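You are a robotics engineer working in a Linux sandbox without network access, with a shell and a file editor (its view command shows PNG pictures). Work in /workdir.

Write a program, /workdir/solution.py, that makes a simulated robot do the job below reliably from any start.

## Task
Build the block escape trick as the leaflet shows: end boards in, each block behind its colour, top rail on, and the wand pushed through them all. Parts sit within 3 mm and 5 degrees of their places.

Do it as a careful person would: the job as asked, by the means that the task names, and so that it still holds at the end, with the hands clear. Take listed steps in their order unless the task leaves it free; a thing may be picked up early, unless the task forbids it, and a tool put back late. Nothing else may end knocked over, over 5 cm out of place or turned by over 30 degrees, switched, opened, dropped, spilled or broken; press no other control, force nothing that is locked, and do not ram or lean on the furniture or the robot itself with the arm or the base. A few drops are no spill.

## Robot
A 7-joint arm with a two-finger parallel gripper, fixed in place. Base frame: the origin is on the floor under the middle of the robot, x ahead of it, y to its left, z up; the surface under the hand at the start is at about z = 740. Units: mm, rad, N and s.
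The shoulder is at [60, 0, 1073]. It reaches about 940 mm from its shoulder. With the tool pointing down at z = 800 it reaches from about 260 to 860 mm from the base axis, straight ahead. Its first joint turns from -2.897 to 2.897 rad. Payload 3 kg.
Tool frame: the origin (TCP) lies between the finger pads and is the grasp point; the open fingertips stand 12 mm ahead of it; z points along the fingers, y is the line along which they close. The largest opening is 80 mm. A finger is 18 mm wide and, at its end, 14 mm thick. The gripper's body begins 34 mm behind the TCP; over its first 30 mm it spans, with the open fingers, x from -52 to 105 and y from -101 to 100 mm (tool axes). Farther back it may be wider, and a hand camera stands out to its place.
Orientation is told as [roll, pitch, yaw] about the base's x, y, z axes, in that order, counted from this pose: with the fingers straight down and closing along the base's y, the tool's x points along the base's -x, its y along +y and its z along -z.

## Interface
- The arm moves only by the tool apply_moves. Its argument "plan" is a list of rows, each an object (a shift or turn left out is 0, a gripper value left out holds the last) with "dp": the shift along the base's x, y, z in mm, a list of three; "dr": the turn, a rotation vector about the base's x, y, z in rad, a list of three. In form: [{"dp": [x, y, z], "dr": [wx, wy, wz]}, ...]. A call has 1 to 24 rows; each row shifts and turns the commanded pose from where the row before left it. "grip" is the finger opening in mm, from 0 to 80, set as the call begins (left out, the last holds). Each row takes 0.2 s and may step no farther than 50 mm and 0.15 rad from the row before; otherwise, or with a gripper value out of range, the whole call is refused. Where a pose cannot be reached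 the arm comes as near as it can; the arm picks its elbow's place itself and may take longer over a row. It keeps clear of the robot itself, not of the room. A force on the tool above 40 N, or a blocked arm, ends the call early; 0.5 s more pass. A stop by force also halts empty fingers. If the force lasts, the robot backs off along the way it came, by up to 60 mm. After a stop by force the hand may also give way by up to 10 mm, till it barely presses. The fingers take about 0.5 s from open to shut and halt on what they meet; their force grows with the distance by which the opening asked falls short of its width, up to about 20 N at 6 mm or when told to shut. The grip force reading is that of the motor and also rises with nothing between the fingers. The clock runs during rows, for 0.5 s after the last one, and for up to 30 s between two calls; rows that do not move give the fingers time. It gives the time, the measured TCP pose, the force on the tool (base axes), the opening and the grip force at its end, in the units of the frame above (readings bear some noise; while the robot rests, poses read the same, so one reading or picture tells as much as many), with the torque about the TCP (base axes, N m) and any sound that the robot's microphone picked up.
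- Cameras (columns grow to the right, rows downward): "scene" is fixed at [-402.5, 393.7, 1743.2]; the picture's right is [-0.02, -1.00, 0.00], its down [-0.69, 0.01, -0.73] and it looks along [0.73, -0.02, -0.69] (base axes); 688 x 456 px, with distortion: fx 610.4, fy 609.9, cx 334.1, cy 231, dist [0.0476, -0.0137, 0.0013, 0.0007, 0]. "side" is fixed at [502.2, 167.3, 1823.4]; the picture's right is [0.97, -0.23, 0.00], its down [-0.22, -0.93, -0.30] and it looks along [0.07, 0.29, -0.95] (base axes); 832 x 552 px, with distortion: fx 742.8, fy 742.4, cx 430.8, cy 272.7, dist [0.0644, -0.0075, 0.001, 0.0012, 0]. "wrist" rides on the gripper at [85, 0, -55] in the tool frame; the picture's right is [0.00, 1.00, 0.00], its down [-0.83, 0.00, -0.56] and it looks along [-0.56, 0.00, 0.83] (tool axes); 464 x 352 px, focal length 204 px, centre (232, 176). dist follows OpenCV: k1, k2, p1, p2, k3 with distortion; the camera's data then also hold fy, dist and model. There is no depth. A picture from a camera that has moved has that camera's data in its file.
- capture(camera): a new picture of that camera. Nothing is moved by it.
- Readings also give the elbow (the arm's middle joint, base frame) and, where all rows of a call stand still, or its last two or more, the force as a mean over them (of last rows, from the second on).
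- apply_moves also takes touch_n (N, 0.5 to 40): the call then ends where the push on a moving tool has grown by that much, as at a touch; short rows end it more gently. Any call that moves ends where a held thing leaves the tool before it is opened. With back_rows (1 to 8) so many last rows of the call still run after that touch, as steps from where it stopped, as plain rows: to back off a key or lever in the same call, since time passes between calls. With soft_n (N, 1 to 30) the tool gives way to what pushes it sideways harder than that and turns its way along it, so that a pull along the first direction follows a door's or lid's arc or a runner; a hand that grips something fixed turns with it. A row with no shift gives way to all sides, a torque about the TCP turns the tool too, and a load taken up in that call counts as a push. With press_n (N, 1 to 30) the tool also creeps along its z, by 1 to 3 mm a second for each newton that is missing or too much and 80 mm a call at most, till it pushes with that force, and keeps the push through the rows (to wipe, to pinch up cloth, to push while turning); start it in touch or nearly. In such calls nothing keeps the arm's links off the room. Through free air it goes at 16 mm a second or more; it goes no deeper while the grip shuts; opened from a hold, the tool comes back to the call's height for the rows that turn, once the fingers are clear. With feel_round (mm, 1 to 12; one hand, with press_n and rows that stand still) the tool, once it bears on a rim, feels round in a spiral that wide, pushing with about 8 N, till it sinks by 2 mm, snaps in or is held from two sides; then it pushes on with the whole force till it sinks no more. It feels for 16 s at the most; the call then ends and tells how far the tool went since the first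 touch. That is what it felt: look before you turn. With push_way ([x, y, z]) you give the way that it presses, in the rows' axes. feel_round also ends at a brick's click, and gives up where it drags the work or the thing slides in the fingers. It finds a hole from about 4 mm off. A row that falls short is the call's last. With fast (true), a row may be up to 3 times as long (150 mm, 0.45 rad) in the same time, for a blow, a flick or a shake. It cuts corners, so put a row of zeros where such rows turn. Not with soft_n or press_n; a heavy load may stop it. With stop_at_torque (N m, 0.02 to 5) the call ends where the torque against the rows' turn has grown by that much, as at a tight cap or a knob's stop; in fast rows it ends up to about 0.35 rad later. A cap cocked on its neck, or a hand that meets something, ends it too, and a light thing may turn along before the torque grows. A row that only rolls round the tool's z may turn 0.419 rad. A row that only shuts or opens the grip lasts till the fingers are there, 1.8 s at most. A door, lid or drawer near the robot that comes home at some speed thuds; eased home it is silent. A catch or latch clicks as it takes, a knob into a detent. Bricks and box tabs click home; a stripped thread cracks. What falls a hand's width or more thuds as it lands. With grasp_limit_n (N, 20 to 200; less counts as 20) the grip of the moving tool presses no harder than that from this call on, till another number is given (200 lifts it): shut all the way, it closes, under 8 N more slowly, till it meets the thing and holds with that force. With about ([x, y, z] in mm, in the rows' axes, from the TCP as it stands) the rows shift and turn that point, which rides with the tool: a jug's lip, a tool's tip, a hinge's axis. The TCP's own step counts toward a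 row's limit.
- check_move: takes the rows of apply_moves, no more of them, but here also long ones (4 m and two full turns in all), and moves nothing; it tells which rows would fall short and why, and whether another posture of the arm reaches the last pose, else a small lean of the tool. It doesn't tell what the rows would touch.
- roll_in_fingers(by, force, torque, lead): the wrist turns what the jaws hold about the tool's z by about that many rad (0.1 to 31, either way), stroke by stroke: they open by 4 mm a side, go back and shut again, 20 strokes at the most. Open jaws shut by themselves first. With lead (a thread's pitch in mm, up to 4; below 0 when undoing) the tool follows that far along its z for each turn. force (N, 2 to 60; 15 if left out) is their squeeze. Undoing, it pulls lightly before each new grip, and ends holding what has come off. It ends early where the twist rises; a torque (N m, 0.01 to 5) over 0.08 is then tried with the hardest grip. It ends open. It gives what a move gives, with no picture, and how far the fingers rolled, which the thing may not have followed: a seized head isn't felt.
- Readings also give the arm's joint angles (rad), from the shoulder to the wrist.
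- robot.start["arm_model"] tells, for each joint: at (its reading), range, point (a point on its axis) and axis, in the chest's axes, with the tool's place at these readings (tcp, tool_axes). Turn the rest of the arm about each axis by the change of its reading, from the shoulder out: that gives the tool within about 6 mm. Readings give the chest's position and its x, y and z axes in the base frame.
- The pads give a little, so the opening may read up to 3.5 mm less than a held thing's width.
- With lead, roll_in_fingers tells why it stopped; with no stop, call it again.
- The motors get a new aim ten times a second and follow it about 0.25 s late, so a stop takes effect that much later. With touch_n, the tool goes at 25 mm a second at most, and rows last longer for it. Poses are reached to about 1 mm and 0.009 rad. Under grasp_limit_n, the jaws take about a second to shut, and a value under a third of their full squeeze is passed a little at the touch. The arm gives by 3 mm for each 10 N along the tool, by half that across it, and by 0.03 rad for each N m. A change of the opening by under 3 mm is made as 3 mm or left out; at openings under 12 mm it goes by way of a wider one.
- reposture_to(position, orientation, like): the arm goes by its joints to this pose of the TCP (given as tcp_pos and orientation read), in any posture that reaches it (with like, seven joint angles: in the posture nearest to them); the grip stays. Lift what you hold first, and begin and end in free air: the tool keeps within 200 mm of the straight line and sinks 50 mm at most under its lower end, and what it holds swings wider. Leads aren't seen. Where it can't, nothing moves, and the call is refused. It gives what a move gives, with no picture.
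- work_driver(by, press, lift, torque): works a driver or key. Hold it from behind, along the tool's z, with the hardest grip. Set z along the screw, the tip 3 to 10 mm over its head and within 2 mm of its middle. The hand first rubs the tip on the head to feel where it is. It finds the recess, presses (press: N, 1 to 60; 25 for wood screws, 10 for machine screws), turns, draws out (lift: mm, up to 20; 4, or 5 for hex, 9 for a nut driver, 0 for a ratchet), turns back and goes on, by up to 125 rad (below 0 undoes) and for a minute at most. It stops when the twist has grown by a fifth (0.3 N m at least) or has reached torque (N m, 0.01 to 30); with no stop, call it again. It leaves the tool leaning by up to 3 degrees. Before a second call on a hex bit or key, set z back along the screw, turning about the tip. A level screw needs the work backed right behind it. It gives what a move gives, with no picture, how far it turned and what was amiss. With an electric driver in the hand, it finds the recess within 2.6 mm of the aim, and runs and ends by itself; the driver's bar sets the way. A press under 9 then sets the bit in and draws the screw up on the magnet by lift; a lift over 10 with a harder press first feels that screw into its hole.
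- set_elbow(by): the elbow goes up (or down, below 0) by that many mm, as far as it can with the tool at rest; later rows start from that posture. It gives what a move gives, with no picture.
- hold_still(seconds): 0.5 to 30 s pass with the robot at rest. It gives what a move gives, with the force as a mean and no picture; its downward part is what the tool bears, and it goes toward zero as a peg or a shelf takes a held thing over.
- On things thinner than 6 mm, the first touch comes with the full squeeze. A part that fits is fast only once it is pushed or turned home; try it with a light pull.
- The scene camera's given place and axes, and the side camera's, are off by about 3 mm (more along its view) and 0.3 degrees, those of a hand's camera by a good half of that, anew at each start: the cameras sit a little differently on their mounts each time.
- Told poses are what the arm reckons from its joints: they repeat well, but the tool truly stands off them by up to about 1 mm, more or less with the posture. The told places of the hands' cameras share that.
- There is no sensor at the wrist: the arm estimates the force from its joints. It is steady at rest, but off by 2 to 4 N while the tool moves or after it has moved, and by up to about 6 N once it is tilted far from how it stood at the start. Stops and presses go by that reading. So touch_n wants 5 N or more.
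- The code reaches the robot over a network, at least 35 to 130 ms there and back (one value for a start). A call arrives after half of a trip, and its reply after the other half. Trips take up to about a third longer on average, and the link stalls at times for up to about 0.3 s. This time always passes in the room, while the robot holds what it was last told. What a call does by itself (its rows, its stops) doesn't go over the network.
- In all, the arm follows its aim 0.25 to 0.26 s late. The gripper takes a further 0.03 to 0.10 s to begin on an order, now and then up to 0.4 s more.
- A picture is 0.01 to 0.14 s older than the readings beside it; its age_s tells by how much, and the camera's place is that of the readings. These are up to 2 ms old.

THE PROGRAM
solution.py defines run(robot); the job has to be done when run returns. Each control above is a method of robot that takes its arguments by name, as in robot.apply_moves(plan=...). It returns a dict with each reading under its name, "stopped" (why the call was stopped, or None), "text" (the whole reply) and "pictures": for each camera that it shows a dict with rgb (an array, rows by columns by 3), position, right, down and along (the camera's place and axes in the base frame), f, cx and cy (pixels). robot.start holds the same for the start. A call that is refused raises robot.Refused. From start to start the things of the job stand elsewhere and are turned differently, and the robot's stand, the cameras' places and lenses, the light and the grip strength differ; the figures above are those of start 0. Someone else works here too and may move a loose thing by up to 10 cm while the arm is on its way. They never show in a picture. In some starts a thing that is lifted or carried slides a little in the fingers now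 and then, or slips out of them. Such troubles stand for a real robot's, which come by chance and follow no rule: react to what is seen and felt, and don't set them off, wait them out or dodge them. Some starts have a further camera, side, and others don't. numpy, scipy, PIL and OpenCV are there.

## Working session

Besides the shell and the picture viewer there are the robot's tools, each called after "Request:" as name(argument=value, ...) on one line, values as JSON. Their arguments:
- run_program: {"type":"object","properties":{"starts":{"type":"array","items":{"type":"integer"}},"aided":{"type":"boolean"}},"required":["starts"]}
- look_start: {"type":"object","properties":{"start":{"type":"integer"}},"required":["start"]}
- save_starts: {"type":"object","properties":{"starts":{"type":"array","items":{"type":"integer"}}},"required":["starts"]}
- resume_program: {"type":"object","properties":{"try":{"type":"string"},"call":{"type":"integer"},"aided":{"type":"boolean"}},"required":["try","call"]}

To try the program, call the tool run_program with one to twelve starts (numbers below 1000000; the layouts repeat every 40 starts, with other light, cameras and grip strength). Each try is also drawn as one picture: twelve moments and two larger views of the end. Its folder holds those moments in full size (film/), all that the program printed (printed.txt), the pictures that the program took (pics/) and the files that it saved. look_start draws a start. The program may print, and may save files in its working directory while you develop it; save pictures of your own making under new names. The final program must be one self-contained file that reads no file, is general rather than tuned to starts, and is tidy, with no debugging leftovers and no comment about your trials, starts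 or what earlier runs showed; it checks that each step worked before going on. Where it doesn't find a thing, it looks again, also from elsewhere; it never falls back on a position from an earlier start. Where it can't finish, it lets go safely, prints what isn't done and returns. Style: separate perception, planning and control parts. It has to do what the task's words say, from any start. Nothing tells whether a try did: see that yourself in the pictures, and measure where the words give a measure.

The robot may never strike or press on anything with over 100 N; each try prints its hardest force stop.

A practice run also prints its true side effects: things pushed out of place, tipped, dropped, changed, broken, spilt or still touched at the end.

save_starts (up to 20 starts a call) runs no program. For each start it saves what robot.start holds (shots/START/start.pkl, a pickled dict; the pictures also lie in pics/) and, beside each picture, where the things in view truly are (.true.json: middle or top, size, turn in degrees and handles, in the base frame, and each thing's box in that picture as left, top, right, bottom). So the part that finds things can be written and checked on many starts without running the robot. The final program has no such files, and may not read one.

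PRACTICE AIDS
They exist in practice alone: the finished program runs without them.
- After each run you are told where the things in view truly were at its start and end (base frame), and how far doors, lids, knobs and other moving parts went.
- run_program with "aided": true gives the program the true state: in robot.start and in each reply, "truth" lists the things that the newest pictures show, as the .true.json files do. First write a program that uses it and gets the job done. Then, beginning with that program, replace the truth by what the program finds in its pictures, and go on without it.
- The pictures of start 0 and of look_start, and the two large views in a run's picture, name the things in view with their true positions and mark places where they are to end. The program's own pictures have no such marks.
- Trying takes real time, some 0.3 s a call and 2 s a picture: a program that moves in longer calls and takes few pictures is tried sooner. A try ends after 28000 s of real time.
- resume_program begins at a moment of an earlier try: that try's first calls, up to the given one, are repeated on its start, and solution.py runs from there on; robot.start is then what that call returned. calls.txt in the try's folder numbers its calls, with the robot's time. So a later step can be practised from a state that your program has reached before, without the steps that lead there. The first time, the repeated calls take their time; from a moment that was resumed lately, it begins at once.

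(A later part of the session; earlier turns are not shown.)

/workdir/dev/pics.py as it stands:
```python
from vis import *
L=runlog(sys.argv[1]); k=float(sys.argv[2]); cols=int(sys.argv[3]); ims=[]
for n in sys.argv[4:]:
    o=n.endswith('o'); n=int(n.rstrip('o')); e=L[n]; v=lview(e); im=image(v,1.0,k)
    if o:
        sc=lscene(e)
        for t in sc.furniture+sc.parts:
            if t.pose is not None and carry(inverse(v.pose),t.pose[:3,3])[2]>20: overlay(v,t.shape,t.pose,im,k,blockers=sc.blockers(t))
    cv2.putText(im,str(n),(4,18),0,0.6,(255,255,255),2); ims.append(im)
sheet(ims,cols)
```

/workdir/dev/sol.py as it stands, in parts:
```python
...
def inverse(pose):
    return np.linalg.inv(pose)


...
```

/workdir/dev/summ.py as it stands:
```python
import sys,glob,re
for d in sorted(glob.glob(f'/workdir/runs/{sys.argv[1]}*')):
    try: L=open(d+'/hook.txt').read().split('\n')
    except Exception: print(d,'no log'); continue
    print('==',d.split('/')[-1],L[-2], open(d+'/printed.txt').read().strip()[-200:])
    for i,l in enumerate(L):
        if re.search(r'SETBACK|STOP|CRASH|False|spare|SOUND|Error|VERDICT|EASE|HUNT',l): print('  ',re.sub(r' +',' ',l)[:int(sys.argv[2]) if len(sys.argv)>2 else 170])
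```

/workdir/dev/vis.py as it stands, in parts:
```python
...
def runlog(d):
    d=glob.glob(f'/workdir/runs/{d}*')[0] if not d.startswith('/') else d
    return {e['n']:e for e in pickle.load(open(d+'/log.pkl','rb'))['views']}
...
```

Request:
run_program(starts=[189,190,191,192,193,194,195,196,197,198,199], aided=true)

```text
start 189: the program ran to its end; ended at 380 s after 203 calls; force stops 0; side effects: none; picture: runs/028_start189/film.png
truly, at the start (base frame, mm): weighted plinth middle [507.0, 413.0, 755.0], turned -63.0 degrees; green block middle [314.0, 716.0, 762.0], turned -62.0 degrees; red block middle [295.0, 626.0, 762.0], turned -51.0 degrees; yellow block middle [278.0, 772.0, 762.0], turned -141.0 degrees; purple block middle [224.0, 737.0, 762.0], turned -57.0 degrees; orange block middle [351.0, 671.0, 762.0], turned -151.0 degrees; blue block middle [260.0, 681.0, 762.0], turned 33.0 degrees; end board middle [349.0, 786.0, 774.0], turned -57.0 degrees; end board middle [392.0, 718.0, 774.0], turned -57.0 degrees; top rail middle [751.0, 445.0, 762.0], turned -45.0 degrees; black wand middle [716.0, 410.0, 762.0], turned -45.0 degrees; block tray middle [315.0, 717.0, 746.0], turned -57.0 degrees
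truly, at the end (base frame, mm): weighted plinth middle [507.0, 413.0, 755.0], turned -63.0 degrees; green block middle [466.0, 493.0, 781.0], turned -63.0 degrees; red block middle [482.0, 461.0, 781.0], turned -63.0 degrees; yellow block middle [499.0, 430.0, 781.0], turned -62.0 degrees; purple block middle [515.0, 398.0, 781.0], turned -63.0 degrees; orange block middle [532.0, 365.0, 781.0], turned 117.0 degrees; blue block middle [549.0, 333.0, 781.0], turned -63.0 degrees; end board middle [454.0, 518.0, 786.0], turned -63.0 degrees; end board middle [561.0, 309.0, 786.0], turned -63.0 degrees; top rail middle [508.0, 413.0, 807.0], turned -63.0 degrees; black wand middle [507.0, 414.0, 780.0], turned -63.0 degrees; block tray middle [315.0, 717.0, 746.0], turned -57.0 degrees; block escape leaflet middle [662.0, 749.0, 873.0], turned -44.0 degrees; wand tray middle [736.0, 430.0, 751.0], turned -45.0 degrees

start 190: the program ran to its end; ended at 360 s after 203 calls; force stops 0; side effects: none; picture: runs/028_start190/film.png
truly, at the start (base frame, mm): weighted plinth middle [496.0, 306.0, 755.0], turned -85.0 degrees; green block middle [362.0, 589.0, 762.0], turned -51.0 degrees; red block middle [363.0, 497.0, 762.0], turned -40.0 degrees; yellow block middle [329.0, 626.0, 762.0], turned -31.0 degrees; purple block middle [271.0, 592.0, 762.0], turned -46.0 degrees; orange block middle [409.0, 542.0, 762.0], turned 44.0 degrees; blue block middle [317.0, 544.0, 762.0], turned 44.0 degrees; end board middle [383.0, 665.0, 774.0], turned -46.0 degrees; end board middle [438.0, 607.0, 774.0], turned -46.0 degrees; top rail middle [836.0, 284.0, 762.0], turned -45.0 degrees; black wand middle [800.0, 249.0, 762.0], turned -45.0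 degrees
truly, at the end (base frame, mm): weighted plinth middle [496.0, 306.0, 755.0], turned -85.0 degrees; green block middle [489.0, 396.0, 781.0], turned -85.0 degrees; red block middle [492.0, 360.0, 781.0], turned -85.0 degrees; yellow block middle [495.0, 324.0, 781.0], turned -86.0 degrees; purple block middle [498.0, 288.0, 781.0], turned -86.0 degrees; orange block middle [500.0, 252.0, 781.0], turned 95.0 degrees; blue block middle [503.0, 216.0, 781.0], turned 95.0 degrees; end board middle [487.0, 424.0, 786.0], turned -86.0 degrees; end board middle [506.0, 190.0, 786.0], turned -85.0 degrees; top rail middle [496.0, 308.0, 807.0], turned 94.0 degrees; black wand middle [496.0, 306.0, 780.0], turned 95.0 degrees; block tray middle [364.0, 591.0, 746.0], turned -46.0 degrees; block escape leaflet middle [707.0, 626.0, 873.0], turned -46.0 degrees; wand tray middle [820.0, 269.0, 751.0], turned -45.0 degrees

start 191: the program ran to its end; ended at 376 s after 211 calls; force stops 0; side effects: none; picture: runs/028_start191/film.png
truly, at the start (base frame, mm): weighted plinth middle [554.0, 4.0, 755.0], turned 75.0 degrees; green block middle [617.0, 334.0, 762.0], turned -96.0 degrees; red block middle [553.0, 268.0, 762.0], turned -85.0 degrees; yellow block middle [618.0, 400.0, 762.0], turned -175.0 degrees; purple block middle [554.0, 400.0, 762.0], turned -91.0 degrees; orange block middle [628.0, 282.0, 762.0], turned -116.0 degrees; blue block middle [553.0, 334.0, 762.0], turned -1.0 degrees; end board middle [685.0, 373.0, 774.0], turned -91.0 degrees; end board middle [684.0, 293.0, 774.0], turned -91.0 degrees; top rail middle [742.0, -190.0, 762.0], turned -90.0 degrees; black wand middle [692.0, -190.0, 762.0], turned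 -90.0 degrees; wand tray middle [720.0, -190.0, 751.0], turned -90.0 degrees
truly, at the end (base frame, mm): weighted plinth middle [554.0, 4.0, 755.0], turned 75.0 degrees; green block middle [530.0, -82.0, 781.0], turned -105.0 degrees; red block middle [540.0, -48.0, 781.0], turned -105.0 degrees; yellow block middle [549.0, -13.0, 781.0], turned 75.0 degrees; purple block middle [559.0, 22.0, 781.0], turned -105.0 degrees; orange block middle [568.0, 56.0, 781.0], turned -105.0 degrees; blue block middle [578.0, 91.0, 781.0], turned -105.0 degrees; end board middle [585.0, 118.0, 786.0], turned -105.0 degrees; end board middle [523.0, -109.0, 786.0], turned -106.0 degrees; top rail middle [554.0, 5.0, 807.0], turned -106.0 degrees; black wand middle [554.0, 3.0, 780.0], turned 75.0 degrees; block tray middle [619.0, 334.0, 746.0], turned -91.0 degrees; block escape leaflet middle [895.0, 130.0, 873.0], turned -90.0 degrees; wand tray middle [720.0, -190.0, 751.0], turned -90.0 degrees

start 192: the program ran to its end; ended at 370 s after 202 calls; force stops 0; side effects: none; picture: runs/028_start192/film.png
truly, at the start (base frame, mm): weighted plinth middle [528.0, 317.0, 755.0], turned 138.0 degrees; green block middle [348.0, 583.0, 762.0], turned -58.0 degrees; red block middle [336.0, 492.0, 762.0], turned -47.0 degrees; yellow block middle [309.0, 636.0, 762.0], turned -137.0 degrees; purple block middle [258.0, 598.0, 762.0], turned -53.0 degrees; orange block middle [388.0, 530.0, 762.0], turned 37.0 degrees; blue block middle [297.0, 545.0, 762.0], turned 37.0 degrees; end board middle [378.0, 655.0, 774.0], turned -53.0 degrees; end board middle [426.0, 591.0, 774.0], turned -53.0 degrees; top rail middle [836.0, 284.0, 762.0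], turned -45.0 degrees; black wand middle [800.0, 249.0, 762.0], turned -45.0 degrees
truly, at the end (base frame, mm): weighted plinth middle [528.0, 317.0, 755.0], turned 138.0 degrees; green block middle [596.0, 257.0, 781.0], turned -42.0 degrees; red block middle [569.0, 281.0, 781.0], turned -42.0 degrees; yellow block middle [542.0, 305.0, 781.0], turned 138.0 degrees; purple block middle [515.0, 329.0, 781.0], turned -42.0 degrees; orange block middle [488.0, 353.0, 781.0], turned -42.0 degrees; blue block middle [461.0, 377.0, 781.0], turned -41.0 degrees; end board middle [440.0, 395.0, 786.0], turned -42.0 degrees; end board middle [616.0, 240.0, 786.0], turned -42.0 degrees; top rail middle [528.0, 317.0, 807.0], turned -42.0 degrees; black wand middle [528.0, 317.0, 780.0], turned -42.0 degrees; block tray middle [350.0, 584.0, 746.0], turned -53.0 degrees; block escape leaflet middle [724.0, 614.0, 873.0], turned -44.0 degrees; wand tray middle [820.0, 269.0, 751.0], turned -45.0 degrees; red t-shirt middle [189.0, 792.0, 790.0], its own corners (two of the hem, then the upper outer ends) [[229.0, 692.0, 746.0], [219.0, 728.0, 745.0], [286.0, 752.0, 774.0], [276.0, 742.0, 748.0]], the middle of its top edge [164.0, 849.0, 823.0], 12% lying open

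start 193: the program ran to its end; ended at 370 s after 202 calls; force stops 0; side effects: none; picture: runs/028_start193/film.png
truly, at the start (base frame, mm): weighted plinth middle [528.0, -62.0, 755.0], turned -99.0 degrees; green block middle [621.0, 373.0, 762.0], turned 14.0 degrees; red block middle [574.0, 287.0, 762.0], turned -78.0 degrees; yellow block middle [623.0, 426.0, 762.0], turned -168.0 degrees; purple block middle [541.0, 418.0, 762.0], turned 102.0 degrees; orange block middle [641.0, 283.0, 762.0], turned 145.0 degrees; blue block middle [566.0, 353.0, 762.0], turned 6.0 degrees; end board middle [692.0, 407.0, 774.0], turned -84.0 degrees; end board middle [701.0, 328.0, 774.0], turned -84.0 degrees; top rail middle [738.0, -210.0, 762.0], turned -90.0 degrees; black wand middle [688.0, -210.0, 762.0], turned -90.0 degrees; block tray middle [632.0, 360.0, 746.0], turned -84.0 degrees; block escape leaflet middle [895.0, 130.0, 873.0], turned -90.0 degrees
truly, at the end (base frame, mm): weighted plinth middle [528.0, -63.0, 755.0], turned -99.0 degrees; green block middle [543.0, 26.0, 781.0], turned -99.0 degrees; red block middle [537.0, -9.0, 781.0], turned -99.0 degrees; yellow block middle [532.0, -44.0, 781.0], turned 81.0 degrees; purple block middle [526.0, -80.0, 781.0], turned 80.0 degrees; orange block middle [520.0, -116.0, 781.0], turned 80.0 degrees; blue block middle [514.0, -151.0, 781.0], turned -100.0 degrees; end board middle [547.0, 54.0, 786.0], turned -99.0 degrees; end board middle [509.0, -179.0, 786.0], turned -99.0 degrees; top rail middle [528.0, -63.0, 807.0], turned -99.0 degrees; black wand middle [528.0, -62.0, 780.0], turned -99.0 degrees; block tray middle [632.0, 360.0, 746.0], turned -84.0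 degrees; block escape leaflet middle [895.0, 130.0, 873.0], turned -90.0 degrees; wand tray middle [716.0, -210.0, 751.0], turned -90.0 degrees

start 194: the program ran to its end; ended at 387 s after 208 calls; force stops 0; side effects: none; picture: runs/028_start194/film.png
truly, at the start (base frame, mm): weighted plinth middle [518.0, -170.0, 755.0], turned 118.0 degrees; green block middle [640.0, 134.0, 762.0], turned -92.0 degrees; red block middle [579.0, 65.0, 762.0], turned -81.0 degrees; yellow block middle [636.0, 200.0, 762.0], turned -171.0 degrees; purple block middle [572.0, 197.0, 762.0], turned -87.0 degrees; orange block middle [643.0, 68.0, 762.0], turned 3.0 degrees; blue block middle [576.0, 131.0, 762.0], turned 3.0 degrees; end board middle [704.0, 178.0, 774.0], turned -87.0 degrees; end board middle [709.0, 98.0, 774.0], turned -87.0 degrees; top rail middle [741.0, -414.0, 762.0], turned -87.0 degrees; black wand middle [691.0, -416.0, 762.0], turned -87.0 degrees; wand tray middle [719.0, -415.0, 751.0], turned -87.0 degrees
truly, at the end (base frame, mm): weighted plinth middle [518.0, -170.0, 755.0], turned 118.0 degrees; green block middle [560.0, -249.0, 781.0], turned -62.0 degrees; red block middle [543.0, -217.0, 781.0], turned -62.0 degrees; yellow block middle [527.0, -186.0, 781.0], turned 118.0 degrees; purple block middle [510.0, -155.0, 781.0], turned -62.0 degrees; orange block middle [493.0, -122.0, 781.0], turned -62.0 degrees; blue block middle [477.0, -91.0, 781.0], turned -63.0 degrees; end board middle [464.0, -66.0, 786.0], turned -62.0 degrees; end board middle [573.0, -274.0, 786.0], turned -62.0 degrees; top rail middle [518.0, -169.0, 807.0], turned -62.0 degrees; black wand middle [518.0, -170.0, 780.0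], turned -62.0 degrees; block tray middle [642.0, 134.0, 746.0], turned -87.0 degrees; block escape leaflet middle [899.0, -22.0, 873.0], turned -91.0 degrees

start 195: the program ran to its end; ended at 645 s after 355 calls; force stops 0; side effects: none; picture: runs/028_start195/film.png
truly, at the start (base frame, mm): weighted plinth middle [516.0, 51.0, 755.0], turned 165.0 degrees; green block middle [628.0, 270.0, 762.0], turned -95.0 degrees; red block middle [579.0, 217.0, 762.0], turned -9.0 degrees; yellow block middle [628.0, 336.0, 762.0], turned -174.0 degrees; purple block middle [564.0, 336.0, 762.0], turned -90.0 degrees; orange block middle [628.0, 204.0, 762.0], turned 0.0 degrees; blue block middle [564.0, 270.0, 762.0], turned 0.0 degrees; end board middle [695.0, 310.0, 774.0], turned -90.0 degrees; end board middle [695.0, 230.0, 774.0], turned -90.0 degrees; top rail middle [737.0, -306.0, 762.0], turned -88.0 degrees; black wand middle [687.0, -308.0, 762.0], turned -88.0 degrees; block tray middle [630.0, 270.0, 746.0], turned -90.0 degrees
truly, at the end (base frame, mm): weighted plinth middle [538.0, 44.0, 755.0], turned 164.0 degrees; green block middle [625.0, 19.0, 781.0], turned 164.0 degrees; red block middle [590.0, 29.0, 781.0], turned -16.0 degrees; yellow block middle [556.0, 39.0, 781.0], turned 164.0 degrees; purple block middle [521.0, 50.0, 781.0], turned 164.0 degrees; orange block middle [487.0, 60.0, 781.0], turned -16.0 degrees; blue block middle [452.0, 70.0, 781.0], turned -16.0 degrees; end board middle [650.0, 11.0, 786.0], turned 164.0 degrees; end board middle [426.0, 77.0, 786.0], turned -16.0 degrees; top rail middle [539.0, 45.0, 807.0], turned -17.0 degrees; black wand middle [538.0, 44.0, 780.0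], turned 164.0 degrees; block escape leaflet middle [895.0, 30.0, 873.0], turned -90.0 degrees; block tray middle [630.0, 270.0, 746.0], turned -90.0 degrees; wand tray middle [714.0, -307.0, 751.0], turned -88.0 degrees

start 196: the program ran to its end; ended at 358 s after 207 calls; force stops 0; side effects: none; picture: runs/028_start196/film.png
truly, at the start (base frame, mm): weighted plinth middle [356.0, 486.0, 755.0], turned -154.0 degrees; green block middle [253.0, 718.0, 762.0], turned 30.0 degrees; red block middle [261.0, 612.0, 762.0], turned -40.0 degrees; yellow block middle [216.0, 752.0, 762.0], turned -130.0 degrees; purple block middle [170.0, 708.0, 762.0], turned -46.0 degrees; orange block middle [307.0, 657.0, 762.0], turned 44.0 degrees; blue block middle [215.0, 660.0, 762.0], turned 44.0 degrees; end board middle [282.0, 780.0, 774.0], turned -46.0 degrees; end board middle [338.0, 722.0, 774.0], turned -46.0 degrees; top rail middle [729.0, 384.0, 762.0], turned -43.0 degrees; black wand middle [695.0, 347.0, 762.0], turned -43.0 degrees; block tray middle [263.0, 706.0, 746.0], turned -46.0 degrees
truly, at the end (base frame, mm): weighted plinth middle [356.0, 486.0, 755.0], turned -154.0 degrees; green block middle [436.0, 525.0, 781.0], turned 26.0 degrees; red block middle [404.0, 510.0, 781.0], turned 26.0 degrees; yellow block middle [372.0, 494.0, 781.0], turned -154.0 degrees; purple block middle [340.0, 478.0, 781.0], turned -154.0 degrees; orange block middle [307.0, 462.0, 781.0], turned 26.0 degrees; blue block middle [275.0, 447.0, 781.0], turned 26.0 degrees; end board middle [461.0, 537.0, 786.0], turned 26.0 degrees; end board middle [250.0, 435.0, 786.0], turned 26.0 degrees; top rail middle [355.0, 486.0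, 807.0], turned 26.0 degrees; black wand middle [356.0, 486.0, 780.0], turned 26.0 degrees; block escape leaflet middle [601.0, 736.0, 873.0], turned -46.0 degrees; block tray middle [263.0, 706.0, 746.0], turned -46.0 degrees; wand tray middle [714.0, 368.0, 751.0], turned -43.0 degrees

start 197: the program ran to its end; ended at 365 s after 204 calls; force stops 0; side effects: none; picture: runs/028_start197/film.png
truly, at the start (base frame, mm): weighted plinth middle [543.0, -51.0, 755.0], turned -88.0 degrees; green block middle [628.0, 220.0, 762.0], turned -95.0 degrees; red block middle [564.0, 154.0, 762.0], turned -84.0 degrees; yellow block middle [619.0, 289.0, 762.0], turned -117.0 degrees; purple block middle [564.0, 286.0, 762.0], turned -90.0 degrees; orange block middle [628.0, 154.0, 762.0], turned 0.0 degrees; blue block middle [564.0, 220.0, 762.0], turned 0.0 degrees; end board middle [695.0, 260.0, 774.0], turned -90.0 degrees; end board middle [695.0, 180.0, 774.0], turned -90.0 degrees; top rail middle [745.0, -299.0, 762.0], turned -89.0 degrees; black wand middle [695.0, -299.0, 762.0], turned -89.0 degrees; red t-shirt middle [644.0, 476.0, 790.0], its own corners (two of the hem, then the upper outer ends) [[601.0, 378.0, 746.0], [619.0, 410.0, 745.0], [684.0, 380.0, 774.0], [669.0, 380.0, 748.0]], the middle of its top edge [666.0, 534.0, 823.0], 12% lying open; washing basket middle [650.0, 480.0, 782.0], turned 180.0 degrees
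truly, at the end (base frame, mm): weighted plinth middle [543.0, -51.0, 755.0], turned -88.0 degrees; green block middle [539.0, 39.0, 781.0], turned -88.0 degrees; red block middle [540.0, 3.0, 781.0], turned -88.0 degrees; yellow block middle [542.0, -33.0, 781.0], turned -88.0 degrees; purple block middle [543.0, -69.0, 781.0], turned -88.0 degrees; orange block middle [545.0, -105.0, 781.0], turned -88.0 degrees; blue block middle [546.0, -141.0, 781.0], turned -88.0 degrees; end board middle [538.0, 67.0, 787.0], turned -88.0 degrees; end board middle [547.0, -168.0, 787.0], turned -88.0 degrees; top rail middle [542.0, -51.0, 807.0], turned -88.0 degrees; black wand middle [542.0, -50.0, 780.0], turned -88.0 degrees; block tray middle [630.0, 220.0, 746.0], turned -90.0 degrees; block escape leaflet middle [895.0, -20.0, 873.0], turned -90.0 degrees; red t-shirt middle [644.0, 476.0, 790.0], its own corners (two of the hem, then the upper outer ends) [[601.0, 378.0, 746.0], [619.0, 410.0, 745.0], [684.0, 380.0, 774.0], [669.0, 380.0, 748.0]], the middle of its top edge [666.0, 534.0, 823.0], 12% lying open; washing basket middle [650.0, 480.0, 782.0], turned 180.0 degrees

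start 198: the program ran to its end; ended at 436 s after 244 calls; force stops 0; side effects: none; picture: runs/028_start198/film.png
truly, at the start (base frame, mm): weighted plinth middle [447.0, 397.0, 755.0], turned -154.0 degrees; green block middle [325.0, 616.0, 762.0], turned -48.0 degrees; red block middle [330.0, 525.0, 762.0], turned -37.0 degrees; yellow block middle [276.0, 661.0, 762.0], turned -127.0 degrees; purple block middle [233.0, 614.0, 762.0], turned -43.0 degrees; orange block middle [373.0, 572.0, 762.0], turned 47.0 degrees; blue block middle [281.0, 569.0, 762.0], turned 47.0 degrees; end board middle [340.0, 693.0, 774.0], turned -43.0 degrees; end board middle [399.0, 639.0, 774.0], turned -43.0 degrees; top rail middle [800.0, 320.0, 762.0], turned -45.0 degrees; black wand middle [765.0, 284.0, 762.0], turned -45.0 degrees
truly, at the end (base frame, mm): weighted plinth middle [447.0, 397.0, 755.0], turned -154.0 degrees; green block middle [527.0, 437.0, 781.0], turned -154.0 degrees; red block middle [495.0, 421.0, 781.0], turned 26.0 degrees; yellow block middle [463.0, 405.0, 781.0], turned -154.0 degrees; purple block middle [431.0, 389.0, 781.0], turned -153.0 degrees; orange block middle [398.0, 373.0, 781.0], turned 27.0 degrees; blue block middle [366.0, 357.0, 781.0], turned 26.0 degrees; end board middle [552.0, 449.0, 786.0], turned -154.0 degrees; end board middle [341.0, 345.0, 786.0], turned 26.0 degrees; top rail middle [447.0, 398.0, 807.0], turned 26.0 degrees; black wand middle [447.0, 397.0, 780.0], turned 26.0 degrees; block escape leaflet middle [677.0, 663.0, 873.0], turned -47.0 degrees; wand tray middle [785.0, 304.0, 751.0], turned -45.0 degrees; block tray middle [326.0, 618.0, 746.0], turned -43.0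 degrees

start 199: the program ran to its end; ended at 409 s after 225 calls; force stops 0; side effects: none; picture: runs/028_start199/film.png
truly, at the start (base frame, mm): weighted plinth middle [517.0, -10.0, 755.0], turned 52.0 degrees; green block middle [602.0, 278.0, 762.0], turned -96.0 degrees; red block middle [537.0, 212.0, 762.0], turned -85.0 degrees; yellow block middle [603.0, 344.0, 762.0], turned -175.0 degrees; purple block middle [539.0, 344.0, 762.0], turned -91.0 degrees; orange block middle [601.0, 212.0, 762.0], turned -1.0 degrees; blue block middle [538.0, 278.0, 762.0], turned -1.0 degrees; end board middle [669.0, 317.0, 774.0], turned -91.0 degrees; end board middle [669.0, 237.0, 774.0], turned -91.0 degrees; top rail middle [745.0, -276.0, 762.0], turned -90.0 degrees; black wand middle [695.0, -276.0, 762.0], turned -90.0 degrees
truly, at the end (base frame, mm): weighted plinth middle [517.0, -10.0, 755.0], turned 52.0 degrees; green block middle [462.0, -82.0, 781.0], turned -128.0 degrees; red block middle [484.0, -53.0, 781.0], turned -128.0 degrees; yellow block middle [506.0, -25.0, 781.0], turned -128.0 degrees; purple block middle [528.0, 4.0, 781.0], turned -128.0 degrees; orange block middle [550.0, 33.0, 781.0], turned 52.0 degrees; blue block middle [572.0, 61.0, 781.0], turned 52.0 degrees; end board middle [589.0, 83.0, 787.0], turned -128.0 degrees; end board middle [445.0, -103.0, 786.0], turned -128.0 degrees; top rail middle [517.0, -10.0, 807.0], turned 52.0 degrees; black wand middle [517.0, -10.0, 780.0], turned 53.0 degrees; block tray middle [604.0, 277.0, 746.0], turned -91.0 degrees; block escape leaflet middle [895.0, 30.0, 873.0], turned -90.0 degrees; wand tray middle [722.0, -276.0, 751.0], turned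 -90.0 degrees; red t-shirt middle [644.0, 527.0, 790.0], its own corners (two of the hem, then the upper outer ends) [[601.0, 428.0, 746.0], [619.0, 460.0, 745.0], [684.0, 430.0, 774.0], [669.0, 430.0, 748.0]], the middle of its top edge [666.0, 585.0, 823.0], 12% lying open; washing basket middle [650.0, 530.0, 782.0], turned -180.0 degrees
```

```bash
cd /workdir && python3 dev/summ.py 028 130 | grep -v "SOUND\|SETBACK in move"
```

```text
== 028_start189 [378s c202 p48] cpu 55 
   [378s c202 p48] VERDICT n 10 worst 1.2 blue block yaw 1 wand [-0.9 0.5 0. ]
== 028_start190 [359s c202 p47] cpu 50 
   [359s c202 p47] VERDICT n 10 worst 2.0 top rail yaw 1 wand [0. 0. 0.]
== 028_start191 [375s c210 p47] cpu 47 
   [280s c167 p38] EASE {} [-0.4 -0.3 -0.1] 
   [297s c168 p38] EASE {'feel_round': 2} [ 1.6 0. -0.1] 
   [375s c210 p47] VERDICT n 10 worst 1.2 green block yaw 1 wand [-1. -0.3 0. ]
== 028_start192 [368s c201 p47] cpu 50 
   [368s c201 p47] VERDICT n 10 worst 1.8 end board yaw 1 wand [0. 0. 0.]
== 028_start193 [368s c201 p47] cpu 54 
   [368s c201 p47] VERDICT n 10 worst 1.7 yellow block yaw 1 wand [-1. -0.2 0. ]
== 028_start194 [386s c207 p49] cpu 49 
   [386s c207 p49] VERDICT n 10 worst 1.3 blue block yaw 1 wand [-0. -0. 0.]
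== 028_start195 [643s c354 p81] cpu 100 
   [91s c37 p13] EASE {} [ 0.1 0.3 -4.7] 
   [108s c38 p13] EASE {'feel_round': 2} [-3.2 -2.6 -5.7] 
   [330s c187 p43] SETBACK in insert : the wand did not go in felt [26.1 -0.3 -3.5] [-0.4 -0.1 -0. ] [-4.0, -1.2, 0.4] gap 10.6
   [334s c189 p43] STOP None ['out of reach, approached as far as the arm can: row 1'] [260.3, 125.2, 835.7] [-1.8, -1.1, 0.3] 10.6 [
   [345s c198 p45] SETBACK in insert : the wand did not go in felt [ 4.9 -0.5 -0.2] [-0.1 -0.2 -0. ] [-3.6, -0.3, 0.7] gap 10.6
   [348s c200 p45] STOP None ['out of reach, approached as far as the arm can: row 1'] [260.6, 125.6, 835.5] [-2.7, -1.1, -0.2] 10.4 
   [357s c207 p47] SETBACK in insert : the wand did not go in felt [ 3.8 0.3 -0.2] [-0.1 -0.1 -0.1] [-4.0, -0.8, 0.7] gap 10.4
   [360s c209 p47] STOP None ['out of reach, approached as far as the arm can: row 1'] [260.5, 124.8, 834.8] [-2.3, -1.1, 0.1] 10.4 [
   [362s c211 p48] HUNT plinth
   [384s c224 p52] SETBACK in insert : the wand did not go in felt [25.8 0.1 -4.1] [-0.1 -0.3 0.3] [-4.6, -1.2, 1.2] gap 10.4
   [387s c226 p52] STOP None ['out of reach, approached as far as the arm can: row 1'] [284.6, 122.7, 835.1] [-4.4, -1.5, -0.3] 10.4 
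   [413s c234 p53] SETBACK in deliver : there is nowhere to set the wand down 
   [414s c235 p53] STOP None ['out of reach, approached as far as the arm can: row 1'] [700.3, -290.6, 836.9] [-1.9, 0.9, 1.9] 20.5 [
   [414s c235 p53] HUNT wand
   [449s c249 p57] STOP stopped in row 6: the held thing left the tool; the commanded pose is now the measured one [] [591.9, -287.3,
   [454s c253 p57] STOP None ['out of reach, approached as far as the arm can: row 1'] [592.2, -286.9, 864.8] [-3.6, -1.6, 1.5] 21.0 
   [454s c253 p57] HUNT wand
   [479s c264 p61] SETBACK in seize : the wand could not be gripped felt [ -0. 0.2 -10.9] [ 0.1 0. -0.1] [-2.0, 0.1, 2.2] gap 26.0
   [481s c266 p61] STOP None ['out of reach, approached as far as the arm can: row 1'] [610.5, -270.3, 835.0] [-1.9, -2.0, 1.9] 26.0 
   [524s c293 p68] track wand False [0. 0. 0.] [-0. 0. 0.] q-14/-0.10 err [-70.4 1.9 -44.5] -3.3 tilt157 OFFSET 195.9
   [524s c293 p68] HUNT wand
   [643s c354 p81] VERDICT n 10 worst 1.4 orange block yaw 1 wand [0. 0. 0.]
== 028_start196 [357s c206 p47] cpu 51 
   [195s c111 p27] EASE {} [ 0.2 -0.1 -3.5] 
   [357s c206 p47] VERDICT n 10 worst 1.0 green block yaw 0 wand [ 0. -0. 0.]
== 028_start197 [363s c203 p47] cpu 51 
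   [363s c203 p47] VERDICT n 10 worst 1.5 end board yaw 0 wand [-1. -1. 0.]
== 028_start198 [435s c243 p56] cpu 68 
   [242s c135 p32] STOP stopped in row 3: the held thing left the tool; the commanded pose is now the measured one [] [232.1, 614.1, 
   [247s c139 p32] HUNT purple block
   [300s c171 p41] STOP stopped in row 2: the held thing left the tool; the commanded pose is now the measured one [] [764.7, 354.6, 
   [307s c175 p41] HUNT top rail
   [435s c243 p56] VERDICT n 10 worst 1.0 green block yaw 1 wand [0. 0. 0.]
== 028_start199 [407s c224 p52] cpu 55 
   [151s c75 p20] STOP stopped in row 3: the held thing left the tool; the commanded pose is now the measured one [] [536.2, 212.1, 8
   [156s c79 p20] HUNT red block
   [407s c224 p52] VERDICT n 10 worst 1.2 green block yaw 1 wand [ 0. -0. 0.]
```

```bash
cd /workdir; sed 's/  */ /g' runs/028_start195/hook.txt | awk -F'[][s ]' '{t=$2+0} (t>=270&&t<=415)' | grep -v "SOUND" | cut -c1-175
```

```text
[276s c153 p37] plinth True [-0.6 0. -0.1] [ 0. -0. 0.1] q0.41 err [ 0.4 0. -0.1] 0.3
[276s c153 p37] track yellow block True [-0.2 0.3 -0.2] [0. 0. 0.1] q111/0.56 err [ 1. -0.5 -0.5] 0.7 SEAT [-0.4 0.5 -0.3] [0. 0.1 0.3]
[276s c153 p37] track red block True [ 0. 0.1 -0.3] [0.1 0. 0.7] q115/0.58 err [ 0.4 -0.5 -0.5] 0.7 SEAT [-0.1 -0.1 -0.4] [0.1 0.1 0.4]
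[276s c153 p37] track green block True [-0.4 -0.1 -0.6] [ 0.1 -0. 0.5] q95/0.43 err [ 0.1 -0.4 -0.7] 0.2 SEAT [-0.1 0.1 -0.5] [ 0.1 -0. 0.9]
[276s c153 p37] track blue block True [ 0.1 -0.2 -0.4] [ 0.1 0. -0.1] q112/0.51 err [ 0.3 -0.3 -0.5] -0.2 SEAT [ 0.5 -0.2 -0.3] [ 0.1 0. -0.5]
[276s c153 p37] track orange block True [-0. -0.3 -0.6] [ 0. 0. -0.1] q76/0.38 err [ 0.2 0.4 -0.6] 0.3 SEAT [ 0.1 0.3 -0.5] [ 0. 0. -0.1]
[276s c153 p37] track purple block True [ 0. 0.2 -0.3] [ 0.1 0. -0.2] q94/0.42 err [ 0.7 0. -0.5] -0.5 SEAT [ 0.4 -0.1 -0.4] [0.1 0. 0.2]
[276s c153 p37] track end board True [-0.3 -0.1 0.2] [ 0. 0.2 -0.7] q42/0.27 err [ 0.6 -0.2 -0. ] -0.3 SEAT [-0.3 0.5 0.2] [0.1 0.2 0.3]
[276s c153 p37] track end board True [-0.4 0.6 0.4] [ 0. -0. -0.6] q31/0.21 err [ 0.2 -0.1 0.2] 0.3 SEAT [ 0.1 -0.2 0.3] [0. 0. 0.]
[282s c155 p38] track top rail True [ 0.3 4.3 -1.3] [-0. -0.3 -2. ] q85/0.50 err [ 0.5 0.1 -1.6] -0.3 
[287s c158 p38] SEIZE top rail w38 gap52 at [-50. 0. 6.5] r767 tw119 p-1 ro0 read 37.5 off [0.2 0. 0.2] [ 0. -0.2 0. ]
[294s c162 p39] held top rail True [-0.6 0.1 0.7] [-0. 0.6 0.3] q40/0.47 err [ 0.2 -0.2 -0.9] -0.4
[294s c162 p39] plinth True [-0.1 -0.3 -0.8] [-0. -0. 0.1] q0.39 err [ 0.5 0.3 -0.9] 0.4
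[299s c166 p39] touch [ 0.8 -0.7 -3.3] [0.3 0.3 0. ] [-1.0, -0.7, 2.5]
[299s c166 p39] INSERT r504 tw160 p-1 ro0 mouth [ 0.8 -0.3 -0.2] [-0.1 0.2 -0.2] -> [-0. -0. -0.1] [ 0.3 -0. 0.3] n1 end [-0.4 -0.7 0.5] [-0.4 0.2 -0.1] touch [-1.0, -0.7, 2.5
[302s c169 p40] plinth True [0.5 0.2 0.6] [-0. -0. -0.] q0.42 err [-0. 0.2 -0.4] 0.4
[302s c169 p40] track top rail True [-0.2 -0.5 0.2] [-0. -0. -0.2] q78/0.48 err [ 0.4 -0.4 -0.5] 0.2 SEAT [-0.2 -0.5 0.2] [-0. -0. -0.2]
[307s c171 p41] track wand True [-0.7 0.2 0.6] [-0. 0.2 0.1] q48/0.32 err [ 0.5 -0.3 -0.1] -0.2 
[312s c174 p41] SEIZE wand w12 gap26 at [28.7 -1.3 7.3] r687 tw114 p-10 ro10 read 10.6 off [ 0.6 -0. 0.1] [ 0. -0.5 -0. ]
[322s c179 p42] held wand True [-0.2 0.2 -1. ] [ 0.1 -0.3 0.1] q56/0.45 err [ 1.2 -0.6 -0.9] -1.1 tilt41
[322s c179 p42] plinth True [-0. -0. 0.] [-0. -0. -0.] q-0.03 err [-0. 0.2 -0.3] 0.4
[329s c186 p43] touch [26.1 -0.3 -3.5] [-0.4 -0.1 -0. ] [-4.0, -1.2, 0.4]
[330s c187 p43] SETBACK in insert : the wand did not go in felt [26.1 -0.3 -3.5] [-0.4 -0.1 -0. ] [-4.0, -1.2, 0.4] gap 10.6
[334s c189 p43] STOP None ['out of reach, approached as far as the arm can: row 1'] [260.3, 125.2, 835.7] [-1.8, -1.1, 0.3] 10.6 [1.51, -0.176, -0.794, 2.955, -0.764, 0.857, 1
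[335s c191 p44] held wand True [ 0.1 0. -0.4] [-0. -0.2 -0. ] q57/0.46 err [ 2.1 -0.9 -1.7] -1.4 tilt41
[335s c191 p44] plinth True [-0. -0. 0.1] [-0. -0. -0.] q-0.04 err [-2. 0.3 -0.3] 0.4
[343s c197 p45] touch [ 4.9 -0.5 -0.2] [-0.1 -0.2 -0. ] [-3.6, -0.3, 0.7]
[345s c198 p45] SETBACK in insert : the wand did not go in felt [ 4.9 -0.5 -0.2] [-0.1 -0.2 -0. ] [-3.6, -0.3, 0.7] gap 10.6
[348s c200 p45] STOP None ['out of reach, approached as far as the arm can: row 1'] [260.6, 125.6, 835.5] [-2.7, -1.1, -0.2] 10.4 [1.461, -0.166, -0.745, 2.953, -0.74, 0.846, 
[349s c202 p46] held wand True [ 0.2 -0.2 -0.2] [ 0. -1.1 -0.1] q55/0.44 err [ 2.2 -1.2 -1.1] -1.0 tilt40
[349s c202 p46] plinth True [0. 0. 0.] [0. 0. 0.] q0.00 err [-22. 5.3 -0.3] 0.4
[355s c206 p47] touch [ 3.8 0.3 -0.2] [-0.1 -0.1 -0.1] [-4.0, -0.8, 0.7]
[357s c207 p47] SETBACK in insert : the wand did not go in felt [ 3.8 0.3 -0.2] [-0.1 -0.1 -0.1] [-4.0, -0.8, 0.7] gap 10.4
[360s c209 p47] STOP None ['out of reach, approached as far as the arm can: row 1'] [260.5, 124.8, 834.8] [-2.3, -1.1, 0.1] 10.4 [1.463, -0.162, -0.754, 2.95, -0.714, 0.845, 1
[362s c211 p48] held wand True [ 0.1 0.5 -0.2] [ 0. -0.2 -0. ] q55/0.45 err [ 2.5 -1. -2. ] -1.3 tilt40
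[362s c211 p48] plinth True [0. 0. 0.] [0. 0. 0.] q-0.00 err [-23. 6.3 -0.3] 0.4
[362s c211 p48] HUNT plinth
[370s c215 p50] locate plinth True [537.5 44.6 754.4] q138/0.42 err [ 0.5 0.6 -0.6] -0.3
[376s c217 p51] held wand True [ 0.1 -0.2 -0. ] [-0. 0.1 -0.1] q56/0.46 err [ 2.7 -1.3 -1.8] -1.2 tilt40
[376s c217 p51] plinth True [-0.1 -0.1 0.3] [-0. -0. -0.] q0.05 err [ 0.6 0.7 -0.3] -0.3
[382s c223 p52] touch [25.8 0.1 -4.1] [-0.1 -0.3 0.3] [-4.6, -1.2, 1.2]
[384s c224 p52] SETBACK in insert : the wand did not go in felt [25.8 0.1 -4.1] [-0.1 -0.3 0.3] [-4.6, -1.2, 1.2] gap 10.4
[387s c226 p52] STOP None ['out of reach, approached as far as the arm can: row 1'] [284.6, 122.7, 835.1] [-4.4, -1.5, -0.3] 10.4 [1.457, -0.12, -0.801, 2.908, -0.726, 0.826, 
[400s c229 p53] held wand True [-1.6 0. 0.9] [ 0. -2.9 -0.5] q60/0.48 err [-0.1 -1.2 -0.4] -0.1 tilt9
[413s c234 p53] SETBACK in deliver : there is nowhere to set the wand down 
[414s c235 p53] STOP None ['out of reach, approached as far as the arm can: row 1'] [700.3, -290.6, 836.9] [-1.9, 0.9, 1.9] 20.5 [2.429, -0.955, -2.744, 1.243, -0.26, 1.239, -
[414s c235 p53] HUNT wand
```

```bash
cd /workdir/dev && python3 pics.py 028_start195 1.4 2 41o 42o 44o 51o && python3 - <<'P'
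from vis import *
L=runlog('028_start195')
for n in (41,42,44,46,48,51,53):
    e=L[n]; print(n,[ {k:v for k,v in t.items() if k not in('box','size','name')} for t in e['truth'] if t['name']=='black wand'])
    if e['load']: P=e['tool']@inverse(e['load'][1]); print('   believed',P[:3,3],P[:3,0],'tool',e['tool'][:3,3], 'grasp', e['load'][1][:3,3])
P
```

```text
41 [{'centre': [687.0, -308.0, 762.0], 'yaw': -88.0, 'tilt': 0, 'foot_top_z': [756.0, 768.0]}]
42 [{'centre': [230.0, 128.0, 781.0], 'yaw': 166.0, 'tilt': 41, 'foot_top_z': [767.0, 796.0]}]
   believed [231.54 127.85 781.04] [ 0.96 -0.27 -0.  ] tool [259.6 123.8 787.2] grasp [28.11 -1.24  7.04]
44 [{'centre': [231.0, 129.0, 782.0], 'yaw': 166.0, 'tilt': 41, 'foot_top_z': [767.0, 797.0]}]
   believed [233.05 128.36 780.64] [ 0.96 -0.27 -0.  ] tool [261.4 124.5 787.6] grasp [28.33 -1.51  7.88]
46 [{'centre': [230.0, 130.0, 782.0], 'yaw': 166.0, 'tilt': 40, 'foot_top_z': [766.0, 799.0]}]
   believed [232.03 129.15 780.99] [ 0.96 -0.27 -0.  ] tool [260.4 125.5 788.1] grasp [28.28 -1.51  8.18]
48 [{'centre': [230.0, 130.0, 783.0], 'yaw': 166.0, 'tilt': 40, 'foot_top_z': [767.0, 798.0]}]
   believed [232.35 128.81 781.5 ] [ 0.96 -0.27  0.  ] tool [260.6 125.2 788.4] grasp [28.2  -1.28  7.86]
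51 [{'centre': [254.0, 128.0, 782.0], 'yaw': 165.0, 'tilt': 40, 'foot_top_z': [767.0, 797.0]}]
   believed [256.63 126.95 780.03] [ 0.96 -0.28  0.01] tool [284.7 122.8 787.4] grasp [28.16 -1.72  7.96]
53 [{'centre': [346.0, 302.0, 793.0], 'yaw': 55.0, 'tilt': 9, 'foot_top_z': [779.0, 807.0]}]
   believed [344.86 299.57 791.68] [-0.57 -0.82 -0.  ] tool [328.7 276.6 799.8] grasp [28.06 -1.43  8.06]
```

View /workdir/v/m.png

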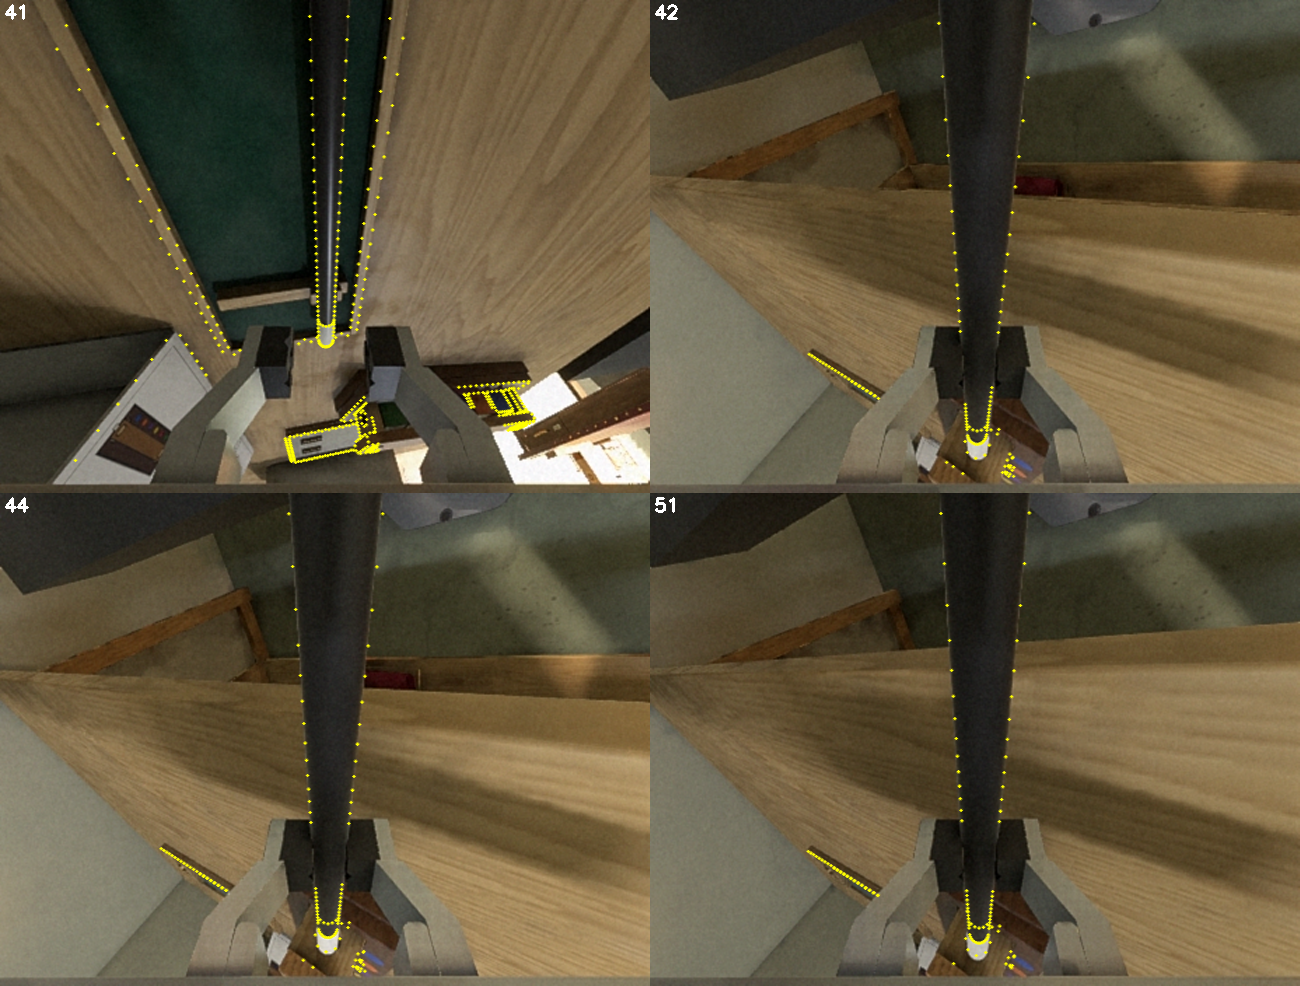

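```bash
cd /workdir; wc -l src/*.py; cat build.sh; ls runs | tail -5
```

```text
   186 src/10_geometry.py
   250 src/15_shapes.py
   358 src/20_perception.py
   308 src/25_scene.py
   483 src/30_planning.py
   540 src/40_control.py
  2125 total
#!/bin/bash
cd /workdir
python3 - "$@" <<'P'
import sys, glob
parts=[open(f).read().strip('\n') for f in sorted(glob.glob('src/*.py'))]
open('dev/sol.py','w').write('\n\n\n'.join(parts)+'\n')
parts+=[open(f).read().strip('\n') for f in sys.argv[1:]]
open('solution.py','w').write('\n\n\n'.join(parts)+'\n')
P
python3 -m py_compile solution.py
028_start195
028_start196
028_start197
028_start198
028_start199
```

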